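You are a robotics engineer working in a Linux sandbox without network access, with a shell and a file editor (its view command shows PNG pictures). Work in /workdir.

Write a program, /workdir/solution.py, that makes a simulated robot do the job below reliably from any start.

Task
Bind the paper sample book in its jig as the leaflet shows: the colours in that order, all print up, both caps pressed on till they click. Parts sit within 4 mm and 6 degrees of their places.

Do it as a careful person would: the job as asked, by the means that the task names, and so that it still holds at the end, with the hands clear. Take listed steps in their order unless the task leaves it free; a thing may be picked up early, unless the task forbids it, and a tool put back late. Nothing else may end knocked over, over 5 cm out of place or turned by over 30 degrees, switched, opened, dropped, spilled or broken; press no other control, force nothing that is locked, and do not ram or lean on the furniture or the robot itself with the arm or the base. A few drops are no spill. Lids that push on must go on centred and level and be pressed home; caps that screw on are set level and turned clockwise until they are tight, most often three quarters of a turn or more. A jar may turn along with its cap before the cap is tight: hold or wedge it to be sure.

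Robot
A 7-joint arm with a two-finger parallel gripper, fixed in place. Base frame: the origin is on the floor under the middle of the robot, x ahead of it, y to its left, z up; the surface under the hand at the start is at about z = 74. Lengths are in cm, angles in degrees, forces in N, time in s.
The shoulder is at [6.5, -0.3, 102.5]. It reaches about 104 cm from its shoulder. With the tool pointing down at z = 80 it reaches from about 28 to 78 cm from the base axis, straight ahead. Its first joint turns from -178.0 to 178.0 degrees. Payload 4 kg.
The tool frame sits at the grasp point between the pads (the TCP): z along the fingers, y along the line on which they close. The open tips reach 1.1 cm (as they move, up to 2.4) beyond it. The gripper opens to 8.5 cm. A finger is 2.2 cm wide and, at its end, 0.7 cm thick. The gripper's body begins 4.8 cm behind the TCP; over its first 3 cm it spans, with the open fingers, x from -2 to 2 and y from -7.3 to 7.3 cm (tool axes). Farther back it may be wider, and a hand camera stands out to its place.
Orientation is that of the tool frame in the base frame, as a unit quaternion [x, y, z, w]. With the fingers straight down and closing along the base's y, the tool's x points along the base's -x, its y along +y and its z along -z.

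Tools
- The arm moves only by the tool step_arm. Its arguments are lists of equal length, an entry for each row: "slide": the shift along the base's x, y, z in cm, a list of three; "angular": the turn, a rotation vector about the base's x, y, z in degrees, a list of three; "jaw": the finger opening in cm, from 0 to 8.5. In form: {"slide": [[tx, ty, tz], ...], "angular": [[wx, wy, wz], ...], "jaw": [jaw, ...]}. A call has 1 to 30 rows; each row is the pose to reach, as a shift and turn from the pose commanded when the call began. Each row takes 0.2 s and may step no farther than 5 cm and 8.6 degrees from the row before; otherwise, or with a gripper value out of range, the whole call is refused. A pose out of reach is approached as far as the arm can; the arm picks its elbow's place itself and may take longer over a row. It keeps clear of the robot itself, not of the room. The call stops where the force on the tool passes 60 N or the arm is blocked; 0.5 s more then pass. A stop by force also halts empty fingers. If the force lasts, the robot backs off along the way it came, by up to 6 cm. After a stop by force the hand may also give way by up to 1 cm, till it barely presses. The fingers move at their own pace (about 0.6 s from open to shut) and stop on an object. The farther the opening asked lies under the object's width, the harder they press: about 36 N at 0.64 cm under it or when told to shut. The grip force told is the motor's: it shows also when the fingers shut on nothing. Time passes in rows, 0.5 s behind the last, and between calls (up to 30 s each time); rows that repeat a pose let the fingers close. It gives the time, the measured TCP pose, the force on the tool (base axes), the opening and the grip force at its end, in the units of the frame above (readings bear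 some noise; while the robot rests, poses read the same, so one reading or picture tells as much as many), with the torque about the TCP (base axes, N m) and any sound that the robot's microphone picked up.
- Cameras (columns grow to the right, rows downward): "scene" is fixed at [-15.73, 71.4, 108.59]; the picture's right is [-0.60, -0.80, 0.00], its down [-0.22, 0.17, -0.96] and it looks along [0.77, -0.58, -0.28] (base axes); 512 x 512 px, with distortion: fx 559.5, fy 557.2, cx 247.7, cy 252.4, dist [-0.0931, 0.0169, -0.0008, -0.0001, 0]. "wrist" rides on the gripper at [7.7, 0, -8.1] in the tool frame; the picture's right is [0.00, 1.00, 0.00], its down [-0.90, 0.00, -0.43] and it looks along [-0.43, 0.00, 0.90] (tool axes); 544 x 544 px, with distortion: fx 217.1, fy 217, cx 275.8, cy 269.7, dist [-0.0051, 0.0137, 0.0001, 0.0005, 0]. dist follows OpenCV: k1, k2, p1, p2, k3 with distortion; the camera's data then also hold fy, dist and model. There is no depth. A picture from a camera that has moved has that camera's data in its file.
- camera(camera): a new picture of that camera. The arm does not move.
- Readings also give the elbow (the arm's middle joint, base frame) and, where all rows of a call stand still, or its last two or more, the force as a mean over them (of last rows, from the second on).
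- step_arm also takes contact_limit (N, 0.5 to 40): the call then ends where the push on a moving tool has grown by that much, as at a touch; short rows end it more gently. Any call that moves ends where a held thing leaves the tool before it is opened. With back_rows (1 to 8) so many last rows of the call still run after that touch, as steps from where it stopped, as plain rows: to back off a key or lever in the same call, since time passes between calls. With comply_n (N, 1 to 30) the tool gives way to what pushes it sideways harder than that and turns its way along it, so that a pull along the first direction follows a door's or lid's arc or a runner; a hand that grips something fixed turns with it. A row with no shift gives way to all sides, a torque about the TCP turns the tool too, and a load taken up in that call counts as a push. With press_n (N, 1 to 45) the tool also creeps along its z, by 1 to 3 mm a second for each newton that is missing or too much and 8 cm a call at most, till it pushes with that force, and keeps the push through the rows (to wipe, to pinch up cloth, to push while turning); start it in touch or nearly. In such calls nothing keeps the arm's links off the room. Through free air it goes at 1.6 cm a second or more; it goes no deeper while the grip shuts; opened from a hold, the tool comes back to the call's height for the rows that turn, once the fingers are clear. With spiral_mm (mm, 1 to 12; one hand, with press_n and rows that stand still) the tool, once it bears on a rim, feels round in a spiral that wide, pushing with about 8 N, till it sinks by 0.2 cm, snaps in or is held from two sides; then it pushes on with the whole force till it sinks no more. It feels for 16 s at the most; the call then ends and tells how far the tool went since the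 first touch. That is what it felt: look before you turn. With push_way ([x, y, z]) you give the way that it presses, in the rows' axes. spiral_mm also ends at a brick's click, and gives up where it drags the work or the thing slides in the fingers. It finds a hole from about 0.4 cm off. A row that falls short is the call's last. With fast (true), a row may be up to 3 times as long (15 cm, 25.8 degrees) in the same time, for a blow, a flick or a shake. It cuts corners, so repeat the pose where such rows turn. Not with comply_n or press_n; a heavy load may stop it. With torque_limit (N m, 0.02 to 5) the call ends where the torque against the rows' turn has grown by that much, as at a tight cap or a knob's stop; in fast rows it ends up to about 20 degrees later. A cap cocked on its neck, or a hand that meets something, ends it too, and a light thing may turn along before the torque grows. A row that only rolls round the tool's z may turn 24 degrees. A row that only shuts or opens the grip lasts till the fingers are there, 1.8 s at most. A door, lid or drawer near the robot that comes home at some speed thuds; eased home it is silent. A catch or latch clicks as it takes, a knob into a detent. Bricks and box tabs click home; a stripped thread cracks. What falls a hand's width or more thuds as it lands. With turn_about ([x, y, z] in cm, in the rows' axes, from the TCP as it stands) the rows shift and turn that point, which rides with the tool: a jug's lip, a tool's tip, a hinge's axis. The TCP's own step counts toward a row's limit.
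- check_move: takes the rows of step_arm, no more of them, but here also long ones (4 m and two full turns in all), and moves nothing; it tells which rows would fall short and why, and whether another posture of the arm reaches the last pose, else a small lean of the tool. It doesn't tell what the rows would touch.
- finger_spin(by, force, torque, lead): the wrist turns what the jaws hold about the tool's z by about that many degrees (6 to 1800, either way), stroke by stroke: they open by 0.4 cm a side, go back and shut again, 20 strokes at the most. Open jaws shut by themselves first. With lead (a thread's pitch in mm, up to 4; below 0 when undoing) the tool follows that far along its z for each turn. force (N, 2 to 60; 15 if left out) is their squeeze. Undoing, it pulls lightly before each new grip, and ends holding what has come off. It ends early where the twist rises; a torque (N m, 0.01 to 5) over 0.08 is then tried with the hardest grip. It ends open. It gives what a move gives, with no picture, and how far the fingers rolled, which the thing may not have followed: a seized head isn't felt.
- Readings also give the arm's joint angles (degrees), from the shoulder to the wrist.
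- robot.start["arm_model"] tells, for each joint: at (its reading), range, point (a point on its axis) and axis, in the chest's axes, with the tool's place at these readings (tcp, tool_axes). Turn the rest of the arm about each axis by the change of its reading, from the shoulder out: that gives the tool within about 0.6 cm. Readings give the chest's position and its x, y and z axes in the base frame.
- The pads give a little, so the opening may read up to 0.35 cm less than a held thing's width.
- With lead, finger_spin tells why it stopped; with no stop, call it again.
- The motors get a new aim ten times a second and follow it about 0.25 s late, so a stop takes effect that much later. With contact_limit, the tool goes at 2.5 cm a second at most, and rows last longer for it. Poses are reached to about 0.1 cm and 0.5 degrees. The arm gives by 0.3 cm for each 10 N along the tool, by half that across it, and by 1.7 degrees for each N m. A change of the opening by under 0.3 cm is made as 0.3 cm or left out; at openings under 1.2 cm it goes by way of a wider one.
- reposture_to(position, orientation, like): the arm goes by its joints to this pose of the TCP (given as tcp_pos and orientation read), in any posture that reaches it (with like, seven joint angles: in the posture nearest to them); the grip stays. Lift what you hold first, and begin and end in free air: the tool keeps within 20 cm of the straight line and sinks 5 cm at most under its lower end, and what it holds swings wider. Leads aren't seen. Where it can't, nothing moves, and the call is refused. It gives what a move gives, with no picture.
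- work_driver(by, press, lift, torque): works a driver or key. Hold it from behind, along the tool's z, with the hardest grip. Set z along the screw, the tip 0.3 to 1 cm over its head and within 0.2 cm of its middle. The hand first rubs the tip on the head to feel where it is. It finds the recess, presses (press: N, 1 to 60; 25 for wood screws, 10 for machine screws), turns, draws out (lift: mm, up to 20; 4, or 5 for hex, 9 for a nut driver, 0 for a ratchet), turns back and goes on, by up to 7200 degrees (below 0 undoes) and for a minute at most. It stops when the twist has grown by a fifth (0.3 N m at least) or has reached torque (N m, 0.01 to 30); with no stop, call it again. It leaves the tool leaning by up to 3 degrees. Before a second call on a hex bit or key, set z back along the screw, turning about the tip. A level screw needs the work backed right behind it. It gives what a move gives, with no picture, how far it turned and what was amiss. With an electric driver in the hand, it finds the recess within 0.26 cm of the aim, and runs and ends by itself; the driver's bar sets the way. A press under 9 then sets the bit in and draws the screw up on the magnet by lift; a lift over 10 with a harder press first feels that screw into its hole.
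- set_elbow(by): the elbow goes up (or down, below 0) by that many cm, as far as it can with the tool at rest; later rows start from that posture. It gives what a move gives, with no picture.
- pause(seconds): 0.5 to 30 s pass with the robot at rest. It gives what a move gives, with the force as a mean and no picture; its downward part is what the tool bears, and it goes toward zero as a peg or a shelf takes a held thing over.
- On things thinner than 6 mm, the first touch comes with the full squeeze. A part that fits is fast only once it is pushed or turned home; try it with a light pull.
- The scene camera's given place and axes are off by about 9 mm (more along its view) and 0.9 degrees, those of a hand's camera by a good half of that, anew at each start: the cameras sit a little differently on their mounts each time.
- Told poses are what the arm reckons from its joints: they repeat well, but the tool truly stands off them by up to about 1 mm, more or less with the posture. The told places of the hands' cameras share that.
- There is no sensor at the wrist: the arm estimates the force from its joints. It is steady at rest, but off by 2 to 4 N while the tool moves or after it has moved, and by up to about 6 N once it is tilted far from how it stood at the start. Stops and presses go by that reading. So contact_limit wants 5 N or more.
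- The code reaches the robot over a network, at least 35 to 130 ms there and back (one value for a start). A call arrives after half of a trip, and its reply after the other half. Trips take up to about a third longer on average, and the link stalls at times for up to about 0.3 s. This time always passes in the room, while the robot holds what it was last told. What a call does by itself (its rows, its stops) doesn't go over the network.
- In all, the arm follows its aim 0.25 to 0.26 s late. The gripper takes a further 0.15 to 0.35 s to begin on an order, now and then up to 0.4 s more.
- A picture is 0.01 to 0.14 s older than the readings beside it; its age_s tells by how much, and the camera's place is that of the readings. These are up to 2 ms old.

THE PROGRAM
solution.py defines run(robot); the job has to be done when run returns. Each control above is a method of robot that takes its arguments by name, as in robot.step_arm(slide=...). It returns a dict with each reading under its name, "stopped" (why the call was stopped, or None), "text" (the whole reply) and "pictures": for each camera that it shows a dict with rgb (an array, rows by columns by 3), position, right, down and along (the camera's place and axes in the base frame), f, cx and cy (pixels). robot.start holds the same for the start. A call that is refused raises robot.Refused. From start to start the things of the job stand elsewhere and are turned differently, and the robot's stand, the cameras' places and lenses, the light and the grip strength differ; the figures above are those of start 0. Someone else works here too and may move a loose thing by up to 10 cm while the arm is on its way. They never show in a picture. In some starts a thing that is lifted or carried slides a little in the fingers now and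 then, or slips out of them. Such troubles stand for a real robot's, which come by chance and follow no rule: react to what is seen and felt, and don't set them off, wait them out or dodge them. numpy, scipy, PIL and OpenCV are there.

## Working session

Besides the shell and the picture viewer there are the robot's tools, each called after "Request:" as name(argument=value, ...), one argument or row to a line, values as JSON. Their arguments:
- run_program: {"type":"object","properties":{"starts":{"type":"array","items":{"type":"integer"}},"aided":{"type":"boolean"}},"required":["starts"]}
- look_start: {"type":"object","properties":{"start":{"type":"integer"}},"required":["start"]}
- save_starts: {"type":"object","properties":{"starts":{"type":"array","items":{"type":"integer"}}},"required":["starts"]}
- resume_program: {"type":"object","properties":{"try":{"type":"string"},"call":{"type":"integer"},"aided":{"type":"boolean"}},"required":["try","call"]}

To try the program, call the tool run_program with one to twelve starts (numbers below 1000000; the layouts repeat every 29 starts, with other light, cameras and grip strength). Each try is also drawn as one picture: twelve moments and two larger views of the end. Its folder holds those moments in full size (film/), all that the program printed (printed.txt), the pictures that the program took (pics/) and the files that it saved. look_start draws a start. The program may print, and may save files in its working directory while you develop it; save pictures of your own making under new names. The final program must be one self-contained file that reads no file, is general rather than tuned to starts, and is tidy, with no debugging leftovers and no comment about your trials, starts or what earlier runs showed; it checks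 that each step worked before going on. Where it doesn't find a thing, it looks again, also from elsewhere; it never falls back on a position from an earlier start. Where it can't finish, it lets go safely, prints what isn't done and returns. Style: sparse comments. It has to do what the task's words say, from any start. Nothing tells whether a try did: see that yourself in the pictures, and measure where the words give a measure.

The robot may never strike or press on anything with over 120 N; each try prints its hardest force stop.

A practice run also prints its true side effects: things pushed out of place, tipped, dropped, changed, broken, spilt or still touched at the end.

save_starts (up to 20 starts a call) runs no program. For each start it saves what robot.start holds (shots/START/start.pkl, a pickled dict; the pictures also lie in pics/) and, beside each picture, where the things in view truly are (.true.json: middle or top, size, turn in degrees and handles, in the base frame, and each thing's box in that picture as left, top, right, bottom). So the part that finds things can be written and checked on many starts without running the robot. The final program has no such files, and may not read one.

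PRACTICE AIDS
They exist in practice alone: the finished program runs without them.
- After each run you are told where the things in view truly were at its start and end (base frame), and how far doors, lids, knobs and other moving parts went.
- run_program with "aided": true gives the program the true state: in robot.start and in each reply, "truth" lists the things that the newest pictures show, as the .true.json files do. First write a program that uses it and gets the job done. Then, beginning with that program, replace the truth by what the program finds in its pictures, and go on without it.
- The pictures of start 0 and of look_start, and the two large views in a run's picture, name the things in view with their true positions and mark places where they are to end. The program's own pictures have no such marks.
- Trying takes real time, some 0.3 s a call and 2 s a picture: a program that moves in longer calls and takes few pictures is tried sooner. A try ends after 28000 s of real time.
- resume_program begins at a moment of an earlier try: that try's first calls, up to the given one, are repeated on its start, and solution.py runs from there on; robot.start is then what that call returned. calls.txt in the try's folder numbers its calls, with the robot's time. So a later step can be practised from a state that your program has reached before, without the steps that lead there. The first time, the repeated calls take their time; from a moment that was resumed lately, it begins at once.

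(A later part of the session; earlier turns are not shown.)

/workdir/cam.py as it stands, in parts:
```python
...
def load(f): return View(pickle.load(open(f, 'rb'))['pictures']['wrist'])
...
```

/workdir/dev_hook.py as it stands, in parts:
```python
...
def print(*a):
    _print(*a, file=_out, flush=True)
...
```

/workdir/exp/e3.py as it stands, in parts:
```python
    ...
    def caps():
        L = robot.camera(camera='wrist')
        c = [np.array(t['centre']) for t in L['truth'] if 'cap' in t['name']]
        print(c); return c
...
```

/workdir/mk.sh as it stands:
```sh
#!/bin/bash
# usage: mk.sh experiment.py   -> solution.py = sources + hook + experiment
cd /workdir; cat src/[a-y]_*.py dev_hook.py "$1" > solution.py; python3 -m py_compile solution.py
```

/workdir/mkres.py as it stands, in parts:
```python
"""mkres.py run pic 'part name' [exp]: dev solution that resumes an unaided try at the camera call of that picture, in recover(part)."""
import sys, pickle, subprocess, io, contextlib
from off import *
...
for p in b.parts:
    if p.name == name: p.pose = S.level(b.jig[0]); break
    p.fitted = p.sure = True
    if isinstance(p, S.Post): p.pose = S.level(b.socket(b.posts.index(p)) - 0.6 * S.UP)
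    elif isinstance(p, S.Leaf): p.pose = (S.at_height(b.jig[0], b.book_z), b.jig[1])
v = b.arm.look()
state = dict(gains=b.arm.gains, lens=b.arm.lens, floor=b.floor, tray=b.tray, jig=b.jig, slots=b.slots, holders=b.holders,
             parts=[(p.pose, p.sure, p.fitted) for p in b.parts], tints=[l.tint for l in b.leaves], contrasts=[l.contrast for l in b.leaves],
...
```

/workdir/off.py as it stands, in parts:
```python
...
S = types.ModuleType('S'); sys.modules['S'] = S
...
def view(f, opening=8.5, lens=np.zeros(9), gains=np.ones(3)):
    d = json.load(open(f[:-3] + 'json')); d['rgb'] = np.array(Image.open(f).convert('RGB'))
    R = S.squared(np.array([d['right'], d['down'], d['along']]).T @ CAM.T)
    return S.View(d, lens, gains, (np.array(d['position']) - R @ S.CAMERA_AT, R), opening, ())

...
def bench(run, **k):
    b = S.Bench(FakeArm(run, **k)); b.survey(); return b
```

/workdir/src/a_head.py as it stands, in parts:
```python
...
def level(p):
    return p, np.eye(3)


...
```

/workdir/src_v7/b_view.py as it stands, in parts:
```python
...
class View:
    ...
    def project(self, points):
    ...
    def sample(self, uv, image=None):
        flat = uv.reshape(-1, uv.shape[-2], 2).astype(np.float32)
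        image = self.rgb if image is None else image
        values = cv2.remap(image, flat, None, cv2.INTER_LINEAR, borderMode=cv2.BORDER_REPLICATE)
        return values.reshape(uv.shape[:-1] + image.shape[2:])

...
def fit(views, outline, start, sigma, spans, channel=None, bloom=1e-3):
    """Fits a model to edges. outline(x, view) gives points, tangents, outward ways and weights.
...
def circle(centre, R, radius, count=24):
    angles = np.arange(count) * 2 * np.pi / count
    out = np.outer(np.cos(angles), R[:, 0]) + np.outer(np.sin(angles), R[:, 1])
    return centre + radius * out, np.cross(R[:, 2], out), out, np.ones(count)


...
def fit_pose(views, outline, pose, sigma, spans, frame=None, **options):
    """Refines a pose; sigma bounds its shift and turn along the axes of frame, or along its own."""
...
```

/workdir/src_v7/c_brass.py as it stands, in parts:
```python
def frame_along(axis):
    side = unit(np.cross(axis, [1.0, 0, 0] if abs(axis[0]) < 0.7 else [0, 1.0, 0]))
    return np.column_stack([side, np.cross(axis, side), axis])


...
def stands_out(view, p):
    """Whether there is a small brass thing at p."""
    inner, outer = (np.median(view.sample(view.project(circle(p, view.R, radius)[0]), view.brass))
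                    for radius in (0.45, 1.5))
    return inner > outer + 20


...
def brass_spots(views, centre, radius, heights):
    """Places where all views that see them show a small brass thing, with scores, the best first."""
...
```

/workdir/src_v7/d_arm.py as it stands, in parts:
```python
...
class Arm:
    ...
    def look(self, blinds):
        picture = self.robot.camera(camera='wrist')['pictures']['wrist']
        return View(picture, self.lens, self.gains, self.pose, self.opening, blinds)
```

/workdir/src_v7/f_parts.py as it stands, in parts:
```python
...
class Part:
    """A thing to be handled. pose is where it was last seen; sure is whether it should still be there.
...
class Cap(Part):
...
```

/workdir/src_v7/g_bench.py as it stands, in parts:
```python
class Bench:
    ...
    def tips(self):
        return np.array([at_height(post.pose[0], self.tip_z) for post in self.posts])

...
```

```bash
cd /workdir && sed -n 140,215p src/b_view.py; cat dev_hook.py | head -120
```

```text
def plate_outline(plate, pose, view, holes=True):
    p, R = pose
    half = plate.length / 2, plate.width / 2
    parts = []
    for axis, sign in ((0, 1), (0, -1), (1, 1), (1, -1)):
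        out, along = sign * R[:, axis], R[:, 1 - axis]
        steps = np.linspace(0.3 - half[1 - axis], half[1 - axis] - 0.3, 20 + 10 * axis)
        points = p + half[axis] * out + np.outer(steps, along)
        # A side face that shows as a sliver blurs the top's edge.
        sight = view.p - points
        sliver = view.f[0] * plate.height * (sight @ out) / np.sum(sight ** 2, 1)
        weight = np.where(sliver < 0.5, 1.0, np.where(sliver < 4, 0.05, 0.5))
        parts.append((points, np.tile(along, (len(steps), 1)), np.tile(out, (len(steps), 1)), weight))
    if holes:
        parts += [circle(p + R @ hole, R, plate.hole) for hole in HOLES]
    return join(parts)


def fit_pose(views, outline, pose, sigma, spans, frame=None, **options):
    """Refines a pose; sigma bounds its shift and turn along the axes of frame, or along its own."""
    frame = frame or pose
    local = compose(inverse(frame), pose)

    def moved(x):
        return compose(compose(frame, (x[:3], turn(x[3:]))), local)

    x, share = fit(views, lambda x, view: outline(moved(x), view), np.zeros(6), sigma, spans, **options)
    p, R = moved(x)
    return (p, squared(R)), share


def fit_plate(views, plate, pose, sigma, spans, holes=True, **options):
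    return fit_pose(views, lambda at, view: plate_outline(plate, at, view, holes), pose, sigma, spans, **options)


def find_rectangles(view, plate, plane, radius):
    """Poses in the plane at which all four sides of the plate's top lie on edges, the best first."""
    scale = 4
    places, colours, seen = view.chart(plane, radius, scale)
    smooth = cv2.GaussianBlur(np.log(colours + 25), (0, 0), 0.7)
    gx, gy = cv2.Sobel(smooth, -1, 1, 0) / 8, cv2.Sobel(smooth, -1, 0, 1) / 8
    diff, mixed = np.sum(gx * gx - gy * gy, -1) * seen, np.sum(2 * gx * gy, -1) * seen
    size = len(places)
    a, b = round(plate.length * scale / 2), round(plate.width * scale / 2)
    best, best_yaw = np.zeros((size, size), np.float32), np.zeros((size, size))
    for yaw in range(0, 180, 3):
        M = cv2.getRotationMatrix2D(((size - 1) / 2,) * 2, yaw, 1)
        ends = cv2.warpAffine(diff * np.float32(np.cos(np.radians(2 * yaw)))
                              + mixed * np.float32(np.sin(np.radians(2 * yaw))), M, (size, size))
        sides = cv2.blur(cv2.dilate(np.clip(-ends, 0, 0.01) ** 0.5, np.ones((3, 1))), (2 * a - 1, 1))
        ends = cv2.blur(cv2.dilate(np.clip(ends, 0, 0.01) ** 0.5, np.ones((1, 3))), (1, 2 * b - 1))
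        score = np.roll(sides, b, 0) * np.roll(sides, -b, 0) * np.roll(ends, a, 1) * np.roll(ends, -a, 1)
        score = 10 * score.clip(0) ** 0.25
        score = cv2.warpAffine(cv2.blur(score, (3, 3)), M, (size, size), flags=cv2.WARP_INVERSE_MAP | cv2.INTER_LINEAR)
        best_yaw[score > best] = yaw
        best = np.maximum(best, score)
    peaks = np.argwhere((best == cv2.dilate(best, np.ones((9, 9)))) & (best > 0.5))
    peaks = sorted(map(tuple, peaks), key=lambda ij: -best[ij])[:100]
    return [(places[ij], plane[1] @ turn([0, 0, best_yaw[ij]])) for ij in peaks]


def on_plate(pose, xs, ys):
    return pose[0] + np.array([[x, y, 0.0] for x in xs for y in ys]) @ pose[1].T


def hole_contrast(view, plate, pose):
    """How much darker than their surroundings the plate's holes are, the fainter of the two."""
    centres = pose[0] + HOLES @ pose[1].T
    if not view.clear(view.project(centres)).all():
        return 0.0
    shifts = on_plate((np.zeros(3), pose[1]), np.linspace(-0.4, 0.4, 5), np.linspace(-0.3, 0.3, 5))
    centres = (centres[:, None] + shifts).reshape(-1, 1, 3)
    ring = circle(np.zeros(3), pose[1], 1.0, 10)[0]
    inner = view.sample(view.project(centres + 0.45 * plate.hole * ring)).sum(-1).mean(1)
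    outer = np.percentile(view.sample(view.project(centres + (plate.hole + 0.4) * ring)).sum(-1), 20, axis=1)
    return (1 - inner / (outer + 1)).reshape(2, -1).min(0).max()


import pickle as _pickle, time as _time
np.set_printoptions(precision=2, suppress=True, linewidth=220)


_out = open('log.txt', 'w')
_print = print
def print(*a):
    _print(*a, file=_out, flush=True)
def say(*a):
    print(*a); _print(*a)


class Spy:
    def __init__(s, robot, verbose=True):
        s.r = robot; s.start = robot.start; s.Refused = robot.Refused; s.n = 0; s.calls = 0; s.last = robot.start; s.verbose = verbose; s.tag = ''
        s.job = None; s.inject = {}; s.drops = {}; s.most = 1; s.rng = np.random.default_rng(int(robot.start['pictures']['wrist']['rgb'].sum()) if 'wrist' in robot.start.get('pictures', {}) else 1)
    def __getattr__(s, name):
        f = getattr(s.r, name)
        def call(**kw):
            part = s.job.part if s.job else None
            n = len(kw.get('jaw', []))
            if (name == 'step_arm' and part and len(kw) == 3 and n > 3 and np.ptp(kw['slide'], axis=0).max() > 1.5 and s.drops.get(part.name, 0) < s.most
                    and s.rng.random() < s.inject.get(type(part).__name__, 0) * n / 20):
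                s.drops[part.name] = s.drops.get(part.name, 0) + 1
                k = int(s.rng.integers(1, n)); m = min(n, k + 3); jaw = kw['jaw'][0]
                f(slide=kw['slide'][:m], angular=kw['angular'][:m], jaw=[jaw] * k + [part.width + 1.0] * (m - k))
                L = dict(f(slide=[[0, 0, 0]] * 3, angular=[[0, 0, 0]] * 3, jaw=[jaw] * 3)); s.calls += 2
                L['stopped'] = 'INJECTED: the held thing left the tool'
            else:
                L = f(**kw); s.calls += 1
            if name == 'camera':
                s.n += 1
                R = {'pictures': {k: dict(v) for k, v in L['pictures'].items()}, 'truth': L.get('truth')}
                R['last'] = {k: v for k, v in s.last.items() if k not in ('pictures', 'truth')}
                _pickle.dump(R, open(f'snap_{s.n:03d}.pkl', 'wb'))
                if s.verbose: print(f'[{s.calls}] snap', s.n)
            elif 'tcp_pos' in L:
                s.last = L
                extra = [l for l in L['text'].split('\n') if not l.startswith(('t:', 'tcp', 'orient', 'contact_f', 'moment', 'gripper_w', 'grip_f', 'joint', 'elbow', 'chest', 'joints allow', 'mean force', 'stopped in'))]
                opt = {k: v for k, v in kw.items() if k not in ('slide', 'angular', 'jaw', 'position', 'orientation', 'like')}
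                Rm = Rotation.from_quat(L['orientation']).as_matrix()
                if s.verbose: print(f'[{s.calls}]', name[:4], opt or '', L['t'], L['tcp_pos'], 'yaw %.1f tilt %.1f' % (yaw_of(np.cross(UP, Rm[:, 1])), np.degrees(np.arcsin(Rm[2, 0]))), 'F', L['contact_force'], 'M', L['moment'], 'w', L['gripper_width'], L['grip_force'], 'q%d,%d' % tuple(L['joint angles'][4:6]), (L['stopped'] or '')[:90], extra or '')
            return L
        return call
```

```bash
cd /workdir && cat > t50.py <<'EOF'
from off import *
import io, contextlib, pickle, os
run = '040_start150'
if os.path.exists('/tmp/b150.pkl'): lens, gains, floor = pickle.load(open('/tmp/b150.pkl', 'rb'))
else:
    with contextlib.redirect_stdout(io.StringIO()): b = bench(run)
    lens, gains, floor = b.arm.lens, b.arm.gains, b.floor; pickle.dump((lens, gains, floor), open('/tmp/b150.pkl', 'wb'))
print(gains, floor)
V = lambda n, o=8.5: view(f'runs/{run}/pics/{n:03d}_wrist.png', o, lens, gains)
cap = S.Cap('c')
for ns in ((920, 924, 928), (954, 958, 962), (1010, 1014, 1018), (1438, 1442, 1446), (1543, 1547, 1551)):
    vs = [V(n) for n in ns]
    sp = S.brass_spots(vs, np.array([34.5, 45, 75.5]), 6, [floor + 0.7, floor + 1.2 + .6]); print(ns, [(round(float(s)), p) for s, p in sp])
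    if not sp: continue
    c = sp[0][1]
    for ax in (S.UP, -S.UP):
        pose = (c, S.frame_along(ax))
        pl = S.Part.fit(cap, vs, pose, (0.4, 0.4, 0.4, 6, 6, 1e-2), (5, 3, 2, 1.5, 1.5))
        hu = S.fit_pose(vs, cap.outline, pose, (0.4, 0.4, 0.4, 6, 6, 1e-2), (5, 3, 2, 1.5, 1.5), channel=S.by_hue, bloom=.3)
        print('  ', ax[2], pl[0][0], pl[0][1][:, 2], round(pl[1], 2), '|', hu[0][0], round(hu[1], 2), [S.stands_out(v, pl[0][0]) for v in vs])
    if ns[0] == 920: P = pl[0]
for n in (932, 989, 1110):
    v = V(n, 3.2)
    pl = S.Part.fit(cap, [v], P, cap.sway, (6, 3, 1.5)); hu = S.fit_pose([v], cap.outline, P, cap.sway, (6, 3, 1.5), channel=S.by_hue, bloom=.3)
    print(n, pl[0][0], round(pl[1], 2), hu[0][0], round(hu[1], 2), S.stands_out(v, P[0]), [np.median(v.sample(v.project(S.circle(P[0], v.R, r)[0]), v.brass)).round() for r in (0, .2, .45, .6, .7, 1.5)])
    uv = v.project(P[0]).astype(int); print(v.picture['rgb'][uv[1], uv[0] - 14:uv[0] + 1:2].tolist())
EOF
python3 t50.py
```

```text
[1.   1.02 1.05] 73.94364330230289
(920, 924, 928) [(30, array([34.7 , 46.4 , 75.74]))]
   1.0 [34.75 46.25 76.01] [-0.02 -0.03  1.  ] 0.93 | [34.72 46.27 76.25] 0.74 [np.True_, np.True_, np.False_]
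   -1.0 [34.75 46.26 75.79] [ 0.    0.02 -1.  ] 0.92 | [34.73 46.26 76.04] 0.7 [np.True_, np.True_, np.False_]
(954, 958, 962) [(28, array([34.7 , 46.4 , 75.74]))]
   1.0 [34.76 46.26 75.95] [-0.04 -0.01  1.  ] 0.92 | [34.74 46.28 76.19] 0.73 [np.True_, np.True_, np.False_]
   -1.0 [34.77 46.26 75.73] [ 0.04  0.   -1.  ] 0.91 | [34.76 46.27 75.98] 0.67 [np.True_, np.True_, np.False_]
(1010, 1014, 1018) [(26, array([34.5 , 46.6 , 74.64]))]
   1.0 [34.72 46.39 74.97] [0.06 0.03 1.  ] 0.56 | [34.7  46.47 74.98] 0.4 [np.True_, np.True_, np.False_]
   -1.0 [34.71 46.39 74.75] [-0.06 -0.01 -1.  ] 0.58 | [34.65 46.46 74.8 ] 0.4 [np.True_, np.True_, np.False_]
(1438, 1442, 1446) [(31, array([34.7 , 46.6 , 74.64]))]
   1.0 [34.74 46.43 74.96] [ 0.09 -0.05  0.99] 0.47 | [34.68 46.47 75.03] 0.41 [np.True_, np.True_, np.False_]
   -1.0 [34.73 46.43 74.78] [-0.12  0.03 -0.99] 0.48 | [34.66 46.46 74.83] 0.38 [np.True_, np.True_, np.False_]
(1543, 1547, 1551) [(26, array([34.7 , 45.2 , 75.74]))]
   1.0 [34.67 45.06 76.  ] [-0.    0.01  1.  ] 0.93 | [34.68 45.1  76.17] 0.64 [np.True_, np.True_, np.False_]
   -1.0 [34.69 45.07 75.76] [ 0.03  0.01 -1.  ] 0.92 | [34.67 45.07 75.97] 0.69 [np.True_, np.True_, np.False_]
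932 [34.71 46.24 75.79] 0.78 [34.8  46.26 75.79] 0.45 False [np.float32(104.0), np.float32(86.0), np.float32(38.0), np.float32(32.0), np.float32(32.0), np.float32(35.0)]
[[201, 174, 140], [201, 172, 136], [213, 187, 144], [255, 255, 211], [255, 255, 208], [255, 240, 158], [255, 228, 117], [254, 229, 115]]
989 [34.71 46.27 75.79] 0.98 [34.83 46.33 75.79] 0.52 False [np.float32(103.0), np.float32(91.0), np.float32(44.0), np.float32(39.0), np.float32(39.0), np.float32(34.0)]
[[180, 156, 125], [180, 155, 123], [172, 149, 115], [246, 236, 195], [240, 233, 186], [239, 220, 151], [242, 207, 111], [237, 201, 101]]
1110 [34.7  46.29 75.79] 0.88 [34.81 46.34 75.79] 0.46 False [np.float32(103.0), np.float32(87.0), np.float32(38.0), np.float32(32.0), np.float32(33.0), np.float32(34.0)]
[[203, 177, 142], [193, 166, 131], [183, 155, 114], [255, 255, 206], [255, 255, 207], [255, 255, 194], [253, 222, 117], [255, 223, 111]]
```

```bash
cd /workdir && cat ed.py && python3 - <<'EOF'
import re
s = open('mkres.py').read()
s = s.replace("    if p.name == name: p.pose = S.level(b.jig[0]); break\n", "    if p.name == name: p.pose = S.level(np.array(eval(os.environ['AT'])) if 'AT' in os.environ else b.jig[0]); break\n")
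s = s.replace("v = b.arm.look()\n", "    elif isinstance(p, S.Cap): p.pose = S.level(b.tips[b.caps.index(p)])\nv = b.arm.look()\n")
s = s.replace("import sys,", "import os, sys,")
open('mkres.py', 'w').write(s)
EOF
AT='[34.7,45.1,75.8]' python3 mkres.py 040_start150 1486 'second cap'
```

```text
def sub(f, a, b, n=1):
    f = f if '/' in f or f.endswith('.py') else [p for p in __import__('glob').glob('/workdir/src/' + f + '_*.py')][0]
    s = open(f).read()
    assert s.count(a) >= 1, (f, a)
    open(f, 'w').write(s.replace(a, b) if n == 0 else s.replace(a, b, n))
def between(f, a, b, new):
    f = [p for p in __import__('glob').glob('/workdir/src/' + f + '_*.py')][0]
    s = open(f).read(); i = s.index(a); j = s.index(b, i) if b else len(s)
    open(f, 'w').write(s[:i] + new + s[j:])
resume at call 1418
```

Request:
resume_program(
  try="040_start150",
  call=1418,
  aided=true,
)

```text
start 150: the program ran to its end; ended at 2314 s after 74 calls; force stops 0; side effects: none; picture: runs/041_start150/film.png
truly, at the start (base frame, cm): binding jig middle [57.9, 38.7, 76.3], turned -151.0 degrees; grey punched board middle [30.5, 39.7, 76.0], turned -45.0 degrees; purple sample pad middle [74.7, 8.9, 76.2], turned -45.0 degrees; blue sample pad middle [32.6, 64.4, 76.2], turned -45.0 degrees; green sample pad middle [70.1, 26.9, 76.2], turned -45.0 degrees; yellow sample pad middle [19.2, 51.0, 76.2], turned -45.0 degrees; orange sample pad middle [63.4, 20.2, 76.2], turned -45.0 degrees; red sample pad middle [37.2, 46.4, 76.2], turned -45.0 degrees; pink sample pad middle [81.4, 15.6, 76.2], turned -45.0 degrees; white sample pad middle [25.9, 57.7, 76.2], turned -45.0 degrees; black title board middle [43.9, 53.1, 76.0], turned -45.0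 degrees; brass binding post middle [55.2, 14.2, 79.0], turned -45.0 degrees; brass binding post middle [59.5, 10.0, 79.0], turned -45.0 degrees; brass post cap middle [61.5, -2.7, 74.8], turned 121.0 degrees; brass post cap middle [34.3, 23.8, 74.6], turned -106.0 degrees
truly, at the end (base frame, cm): binding jig middle [57.9, 38.7, 76.3], turned -150.0 degrees; grey punched board middle [57.9, 38.7, 77.5], turned -151.0 degrees; purple sample pad middle [58.0, 38.7, 78.0], turned -151.0 degrees; blue sample pad middle [57.9, 38.8, 78.7], turned -150.0 degrees; green sample pad middle [57.9, 38.8, 79.4], turned -151.0 degrees; yellow sample pad middle [58.0, 38.7, 80.1], turned -150.0 degrees; orange sample pad middle [58.0, 38.8, 80.8], turned -150.0 degrees; red sample pad middle [58.0, 38.8, 81.5], turned -150.0 degrees; pink sample pad middle [58.0, 38.8, 82.2], turned -150.0 degrees; white sample pad middle [58.0, 38.7, 82.9], turned -150.0 degrees; black title board middle [58.0, 38.8, 83.4], turned -150.0 degrees; brass binding post middle [61.9, 43.0, 80.6], turned -17.0 degrees; brass post cap middle [59.9, 40.6, 84.3], turned -43.0 degrees; brass post cap middle [63.7, 40.0, 84.3], turned -12.0 degrees; sample book board middle [50.3, 33.3, 74.9], turned -45.0 degrees; sample book leaflet middle [71.9, 63.3, 87.3], turned -42.0 degrees
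second cap: resumed
finished
```

```bash
cd /workdir && cut -c1-190 runs/041_start150/log.txt
```

```text
[1] step  2203.1 [26.85, 46.68, 78.24] yaw -12.8 tilt 29.0 F [1.2, 1.4, 0.9] M [-0.16, 0.25, -0.18] w 8.53 0.0 q4,39  
second cap: resumed
[2] step  2204.6 [26.85, 46.65, 89.56] yaw -12.7 tilt 28.8 F [0.4, 2.8, 0.1] M [-0.37, 0.24, -0.43] w 8.53 0.0 q7,52  
[3] step  2207.2 [50.61, 46.53, 92.69] yaw -33.4 tilt 37.8 F [2.8, 1.7, -0.2] M [-0.26, 0.44, -0.43] w 8.53 0.0 q4,72  
[4] snap 1
[5] step  2210.2 [54.58, 35.67, 96.63] yaw 36.3 tilt 14.8 F [-0.1, 2.6, 0.9] M [-0.2, 0.04, -0.11] w 8.53 0.1 q-2,54  
[6] snap 2
[7] step  2213.3 [63.83, 28.58, 92.67] yaw 106.4 tilt 38.0 F [-1.1, 1.8, 0.4] M [-0.2, -0.18, -0.08] w 8.53 0.0 q-11,74  
[8] snap 3
jig share [ 0.02 -0.04 -0.  ] [0.96 0.95]
[9] step  2218.4 [57.3, 44.25, 88.6] yaw -35.4 tilt 27.7 F [0.8, 3.0, 0.3] M [-0.32, 0.21, -0.29] w 8.53 0.1 q-8,71  
[10] step  2219.3 [57.29, 44.14, 87.81] yaw -35.3 tilt 27.7 F [1.2, 1.5, 0.2] M [-0.19, 0.34, -0.19] w 8.53 0.0 q-8,70  
[11] snap 4
[12] step  2220.3 [57.34, 44.21, 88.63] yaw -35.4 tilt 27.6 F [0.4, 3.0, -0.3] M [-0.46, 0.26, -0.27] w 8.53 0.1 q-8,71  
[13] step  2223.3 [58.09, 35.99, 89.46] yaw 34.9 tilt 14.9 F [0.2, 2.1, -0.2] M [-0.2, 0.02, -0.06] w 8.53 0.1 q-8,47  
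[14] snap 5
[15] step  2226.5 [65.6, 31.88, 88.59] yaw 104.8 tilt 38.0 F [-2.3, 1.0, 0.1] M [0.02, -0.28, -0.26] w 8.53 0.1 q-11,70  
[16] step  2227.4 [65.61, 31.86, 86.48] yaw 104.7 tilt 37.8 F [-1.7, 1.1, 1.6] M [-0.18, -0.23, -0.06] w 8.53 0.1 q-11,68  
[17] snap 6
cap in place [ 0.05  0.01 -0.06] 0.0
=== begin second cap 17
[18] step  2228.6 [65.61, 31.87, 88.53] yaw 104.7 tilt 37.8 F [-1.9, 1.6, 1.4] M [-0.28, -0.24, -0.18] w 8.53 0.1 q-11,70  
[19] step  2234.8 [27.19, 46.74, 88.54] yaw -12.4 tilt 27.8 F [-0.5, 1.2, -0.2] M [-0.25, 0.18, -0.06] w 8.53 0.0 q-4,51  
[20] step  2235.5 [27.27, 46.77, 88.53] yaw -12.4 tilt 27.8 F [-0.2, 2.3, -0.1] M [-0.35, 0.11, -0.11] w 8.53 0.0 q-4,51  
[21] step  2237.0 [27.28, 46.69, 79.26] yaw -12.4 tilt 27.8 F [-0.2, 1.7, -0.5] M [-0.14, 0.18, -0.07] w 8.53 0.1 q-8,40  
[22] snap 7
[23] step  2238.7 [27.25, 46.67, 88.57] yaw -12.4 tilt 27.7 F [0.9, 3.1, -0.4] M [-0.41, 0.22, -0.32] w 8.53 0.0 q-5,51  
[24] step  2241.6 [31.12, 39.46, 88.6] yaw 57.7 tilt 15.1 F [-0.2, 2.2, 0.1] M [-0.21, 0.05, -0.12] w 8.53 0.0 q-4,29  
[25] step  2242.9 [31.14, 39.44, 80.87] yaw 57.7 tilt 14.7 F [0.1, 0.7, -0.4] M [0.04, 0.03, -0.09] w 8.53 0.1 q-5,16  
[26] snap 8
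[27] step  2244.4 [31.11, 39.46, 88.57] yaw 57.7 tilt 14.7 F [-0.8, 1.2, -0.1] M [-0.25, -0.05, -0.19] w 8.53 0.1 q-3,29  
[28] step  2247.5 [39.39, 39.04, 88.63] yaw 127.6 tilt 27.9 F [-0.7, 1.0, 0.2] M [-0.17, -0.16, -0.15] w 8.53 0.0 q-4,52  
[29] step  2249.0 [39.32, 39.03, 79.22] yaw 127.5 tilt 27.8 F [-1.1, 1.2, 1.4] M [-0.24, 0.03, 0.05] w 8.53 0.1 q-1,40  
[30] snap 9
[31] step  2250.8 [39.35, 38.97, 88.58] yaw 127.5 tilt 27.9 F [-0.2, 0.0, 1.2] M [-0.03, -0.04, -0.06] w 8.53 0.2 q-4,51  
[32] step  2255.8 [31.13, 48.26, 88.62] yaw -15.2 tilt 27.9 F [1.0, 3.0, -1.4] M [-0.38, 0.25, -0.28] w 8.53 0.2 q-16,55  
[33] step  2257.3 [31.12, 48.21, 79.19] yaw -15.1 tilt 27.9 F [1.5, 2.7, -0.5] M [-0.28, 0.26, -0.09] w 8.53 0.1 q-20,45  
[34] snap 10
[35] step  2259.0 [31.14, 48.22, 88.58] yaw -15.1 tilt 27.9 F [-1.2, 3.3, -1.0] M [-0.48, 0.06, -0.28] w 8.53 0.0 q-16,55  
[36] step  2261.9 [34.64, 40.77, 88.53] yaw 54.9 tilt 14.8 F [0.0, 3.6, 0.3] M [-0.48, 0.17, -0.1] w 8.53 0.1 q-14,32  
[37] step  2263.2 [34.62, 40.85, 80.89] yaw 54.9 tilt 14.8 F [-1.1, 2.2, 1.2] M [-0.36, -0.09, -0.09] w 8.53 0.1 q-18,20  
[38] snap 11
[39] step  2264.7 [34.66, 40.8, 88.65] yaw 54.9 tilt 14.8 F [-1.4, 2.2, -0.4] M [-0.16, -0.14, -0.13] w 8.53 0.1 q-13,32  
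[40] step  2267.8 [42.88, 39.9, 88.54] yaw 125.1 tilt 28.0 F [-1.1, 0.7, 0.5] M [0.13, -0.18, 0.02] w 8.53 0.1 q-15,56  
[41] step  2269.3 [42.8, 39.96, 79.27] yaw 125.1 tilt 28.0 F [-1.3, 2.2, 1.0] M [-0.29, -0.15, -0.01] w 8.53 0.1 q-16,45  
[42] snap 12
cap shares [0.93 0.94 0.57 0.54 0.66 0.6  0.53 0.54 0.56 0.57 0.6  0.49 0.54 0.58] [38.3  46.05 75.51] [-0.02  0.   -1.  ]
bore [np.float32(-0.37362415), 0.15] True [38.3  46.05 75.74] [0. 0. 1.] 0.9416666666666667
[43] step  2272.7 [42.84, 39.98, 88.58] yaw 125.1 tilt 28.0 F [-1.5, 0.9, 2.1] M [-0.19, -0.29, -0.12] w 8.53 0.1 q-15,56  
[44] step  2274.5 [38.41, 45.64, 88.55] yaw 114.9 tilt 11.9 F [-0.8, 2.4, 0.3] M [-0.42, -0.14, -0.05] w 3.16 0.0 q-6,53  
[45] step  2275.6 [38.44, 45.67, 84.96] yaw 114.9 tilt 11.9 F [-0.3, 2.2, 0.9] M [-0.28, -0.07, 0.0] w 3.16 0.1 q-5,48  
[46] snap 13
confirm second cap [38.28 46.02 75.74] [-0.01 -0.03 -0.  ] [-0.39  0.06  0.  ] 0.92
[47] step  2276.9 [38.41, 45.63, 80.44] yaw 114.8 tilt 11.6 F [-1.2, 1.5, 0.8] M [-0.12, -0.07, -0.08] w 3.16 0.0 q-6,43  
[48] snap 14
confirm second cap [38.31 46.05 75.74] [ 0.02  0.03 -0.  ] [-0.13  0.55 -0.  ] 0.98
[49] step  2277.9 [38.49, 45.75, 80.47] yaw 114.9 tilt 11.6 F [-1.6, 1.5, 0.0] M [-0.22, -0.17, -0.09] w 3.16 0.1 q-7,44  
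[50] step {'contact_limit': 8} 2279.7 [38.46, 45.69, 77.9] yaw 114.9 tilt 11.6 F [-1.7, 1.3, 1.1] M [-0.22, -0.34, -0.08] w 3.16 0.1 q-6,41  
[51] step  2281.4 [38.45, 45.7, 78.01] yaw 114.9 tilt 11.6 F [-1.1, 1.2, 1.1] M [-0.2, -0.28, -0.14] w 1.59 29.8 q-6,41  
[52] step  2282.7 [38.46, 45.66, 79.97] yaw 114.9 tilt 11.6 F [-0.6, 1.9, 0.3] M [-0.16, -0.03, -0.13] w 1.59 29.8 q-6,44  
[53] step  2284.3 [38.48, 45.63, 89.76] yaw 114.9 tilt 11.6 F [-0.2, 1.0, 0.7] M [0.07, 0.01, -0.14] w 1.59 29.8 q-6,57  
[54] step  2286.8 [63.29, 38.16, 89.77] yaw 79.7 tilt 11.7 F [-1.2, 1.8, 0.1] M [-0.25, -0.08, -0.08] w 1.59 29.9 q-10,69  
[55] step  2287.7 [63.26, 38.2, 88.83] yaw 79.7 tilt 11.7 F [-0.1, 1.8, -0.1] M [-0.19, 0.07, -0.08] w 1.59 29.7 q-10,68  
[56] snap 15
stub [ 0.03  0.09 -0.2 ] 0.4666666666666667
[57] step  2288.8 [64.04, 39.3, 88.57] yaw 79.7 tilt 11.7 F [-0.3, 2.2, 1.5] M [-0.37, -0.12, -0.1] w 1.59 30.2 q-10,70  
[58] step {'contact_limit': 6} 2291.3 [64.15, 39.35, 87.25] yaw 79.6 tilt 12.0 F [-0.9, 2.9, 1.9] M [-0.38, -0.16, 0.0] w 1.59 29.7 q-10,68 stopped in row 10: the force on the tool changed b
felt [0.07 0.05 0.04]
[59] step  2292.2 [64.09, 39.25, 87.49] yaw 79.8 tilt 11.5 F [0.9, 2.9, 0.1] M [-0.45, 0.22, -0.04] w 1.59 29.6 q-10,69  
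[60] snap 16
held second cap [-0.16 -0.04  2.32] [-0.07 -0.04 -0.02] [-0.   -0.01 -0.  ] 0.8
[61] step  2293.2 [63.44, 39.43, 87.58] yaw 79.7 tilt 11.5 F [-0.3, 1.1, -0.5] M [-0.05, 0.09, -0.09] w 1.59 29.6 q-10,68  
[62] step  2294.2 [63.54, 39.37, 87.53] yaw 79.8 tilt 11.5 F [-0.6, 0.4, -0.6] M [0.03, -0.03, -0.07] w 1.59 29.7 q-10,68  
[63] step  2295.1 [63.58, 39.48, 87.53] yaw 79.8 tilt 11.5 F [-1.1, 2.5, 0.2] M [-0.2, -0.19, -0.16] w 1.59 29.8 q-10,68  
[64] step {'contact_limit': 9} 2297.9 [63.63, 39.55, 86.6] yaw 79.7 tilt 11.7 F [0.5, 1.6, 5.9] M [-0.17, 0.22, 0.11] w 1.59 29.5 q-10,67  
cap on [ 0.08  0.07 -0.05]
[65] step  2300.0 [63.62, 39.54, 86.62] yaw 79.7 tilt 11.5 F [1.4, 2.3, 0.7] M [-0.26, 0.19, -0.03] w 3.19 0.1 q-10,67  
[66] step  2301.6 [63.54, 39.48, 89.1] yaw 79.7 tilt 11.5 F [-1.0, 2.2, 0.0] M [-0.18, -0.17, -0.25] w 3.19 0.2 q-9,70  
[67] snap 17
confirm second cap [63.63 39.83 84.34] [ 0.06  0.04 -0.  ] [ 0.26  0.25 -0.  ] 0.77
[68] step  2304.1 [63.5, 39.75, 89.14] yaw 29.8 tilt -0.4 F [0.0, 1.2, -0.1] M [-0.14, 0.12, -0.05] w 0.0 23.8 q-11,92  
[69] step  2305.0 [63.52, 39.76, 88.94] yaw 29.9 tilt -0.4 F [-1.1, 2.3, 1.2] M [-0.26, -0.02, 0.01] w 0.0 23.2 q-11,92  
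[70] step {'contact_limit': 10} 2307.3 [63.62, 39.77, 87.29] yaw 29.9 tilt -0.1 F [0.6, 2.3, 6.8] M [-0.34, 0.14, -0.04] w 0.0 19.8 q-11,88  
cap top [63.62 39.77 87.29] False
[71] step {'contact_limit': 20} 2310.9 [63.61, 39.78, 87.19] yaw 29.9 tilt 0.3 F [-0.3, 0.7, 3.2] M [-0.11, 0.03, 0.0] w 0.0 20.0 q-11,87 stopped in row 15: the force on the tool changed by 
pressed 20 True [63.61 39.78 87.19]
[72] step  2312.2 [63.56, 39.69, 89.45] yaw 29.9 tilt 0.0 F [-0.2, 1.8, 0.2] M [-0.12, 0.08, -0.11] w 0.0 23.5 q-11,91  
=== done second cap
[73] step  2314.2 [52.87, 34.72, 104.11] yaw 36.6 tilt 9.4 F [-0.2, 1.7, 0.9] M [-0.17, 0.09, -0.19] w 8.53 0.1 q-6,74  
[74] snap 18
jig [ 0.01 -0.02 -0.  ] [1. 1.]
square [ 0.15  0.01 -0.  ] [-0.    0.    0.72] 1.0
finished
lens [-0.14  0.04 -0.97 -0.03 -0.3  -0.15 -0.02  0.11  0.1 ] floor 73.94364330230289
```

View /workdir/runs/041_start150/film.png

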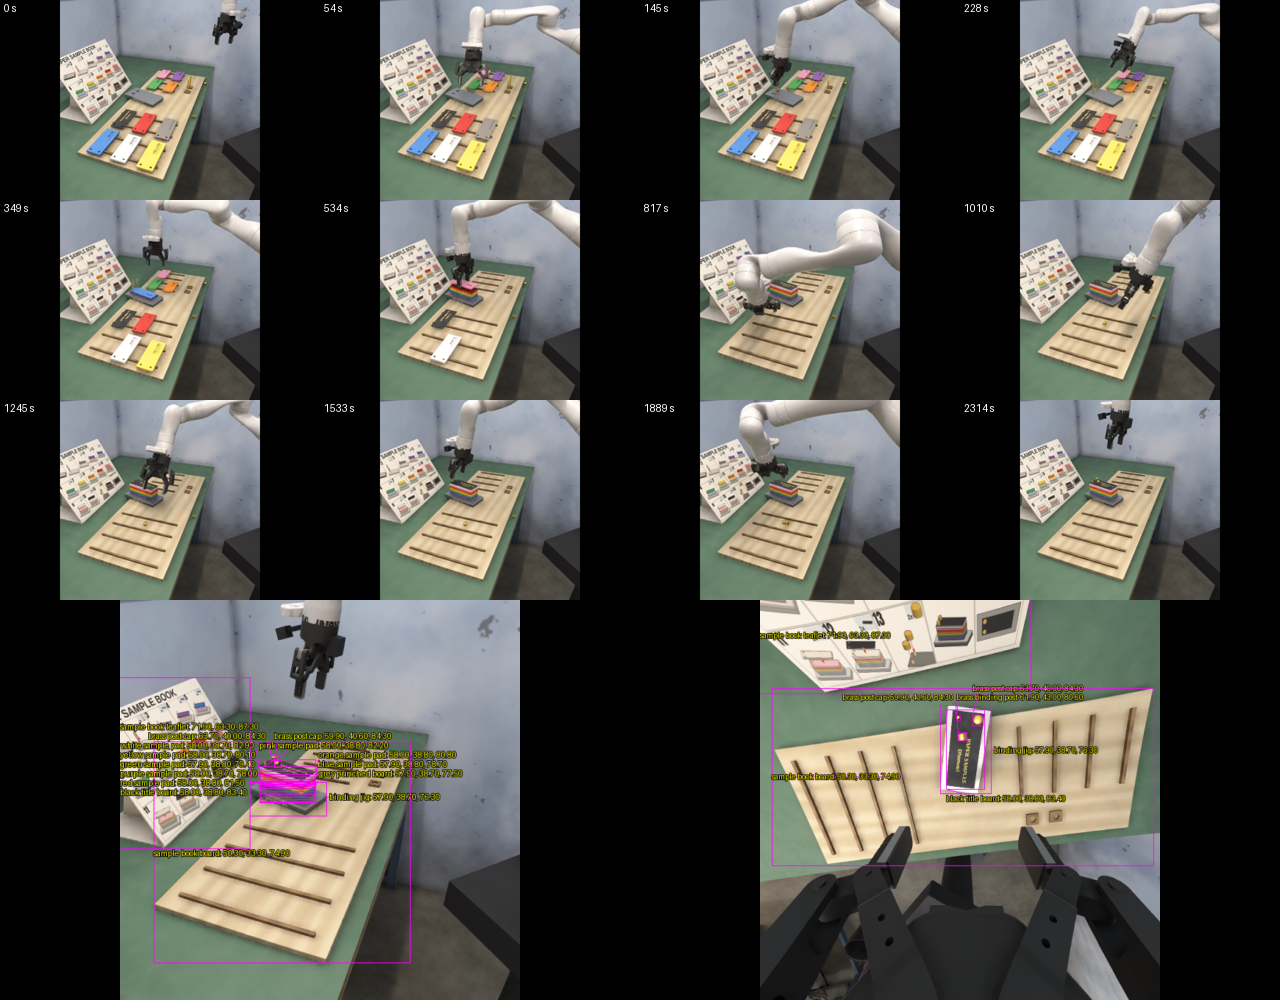

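```bash
cd /workdir && cp final_v3.py solution.py && python3 - <<'EOF'
import pickle, cv2, numpy as np
a = pickle.load(open('runs/041_start150/snap_002.pkl', 'rb'))
print([(t.get('name'), t.get('middle')) for t in a['truth'] if 'brass' in str(t.get('name'))] if isinstance(a['truth'], list) else a['truth'])
x = cv2.cvtColor(np.asarray(a['pictures']['wrist']['rgb']), cv2.COLOR_RGB2BGR)
y = cv2.imread('runs/040_start150/pics/1527_wrist.png')
im = np.hstack([cv2.resize(i[130:330, 180:380], (500, 500), interpolation=cv2.INTER_CUBIC) for i in (x, y)])
cv2.putText(im, 'replay, at hand-over', (5, 20), 0, 0.6, (0, 0, 255)); cv2.putText(im, 'original try', (505, 20), 0, 0.6, (0, 0, 255))
cv2.imwrite('/tmp/m.png', im)
EOF
```

```text
[('brass binding post', None), ('brass binding post', None), ('brass post cap', None), ('brass post cap', None)]
```

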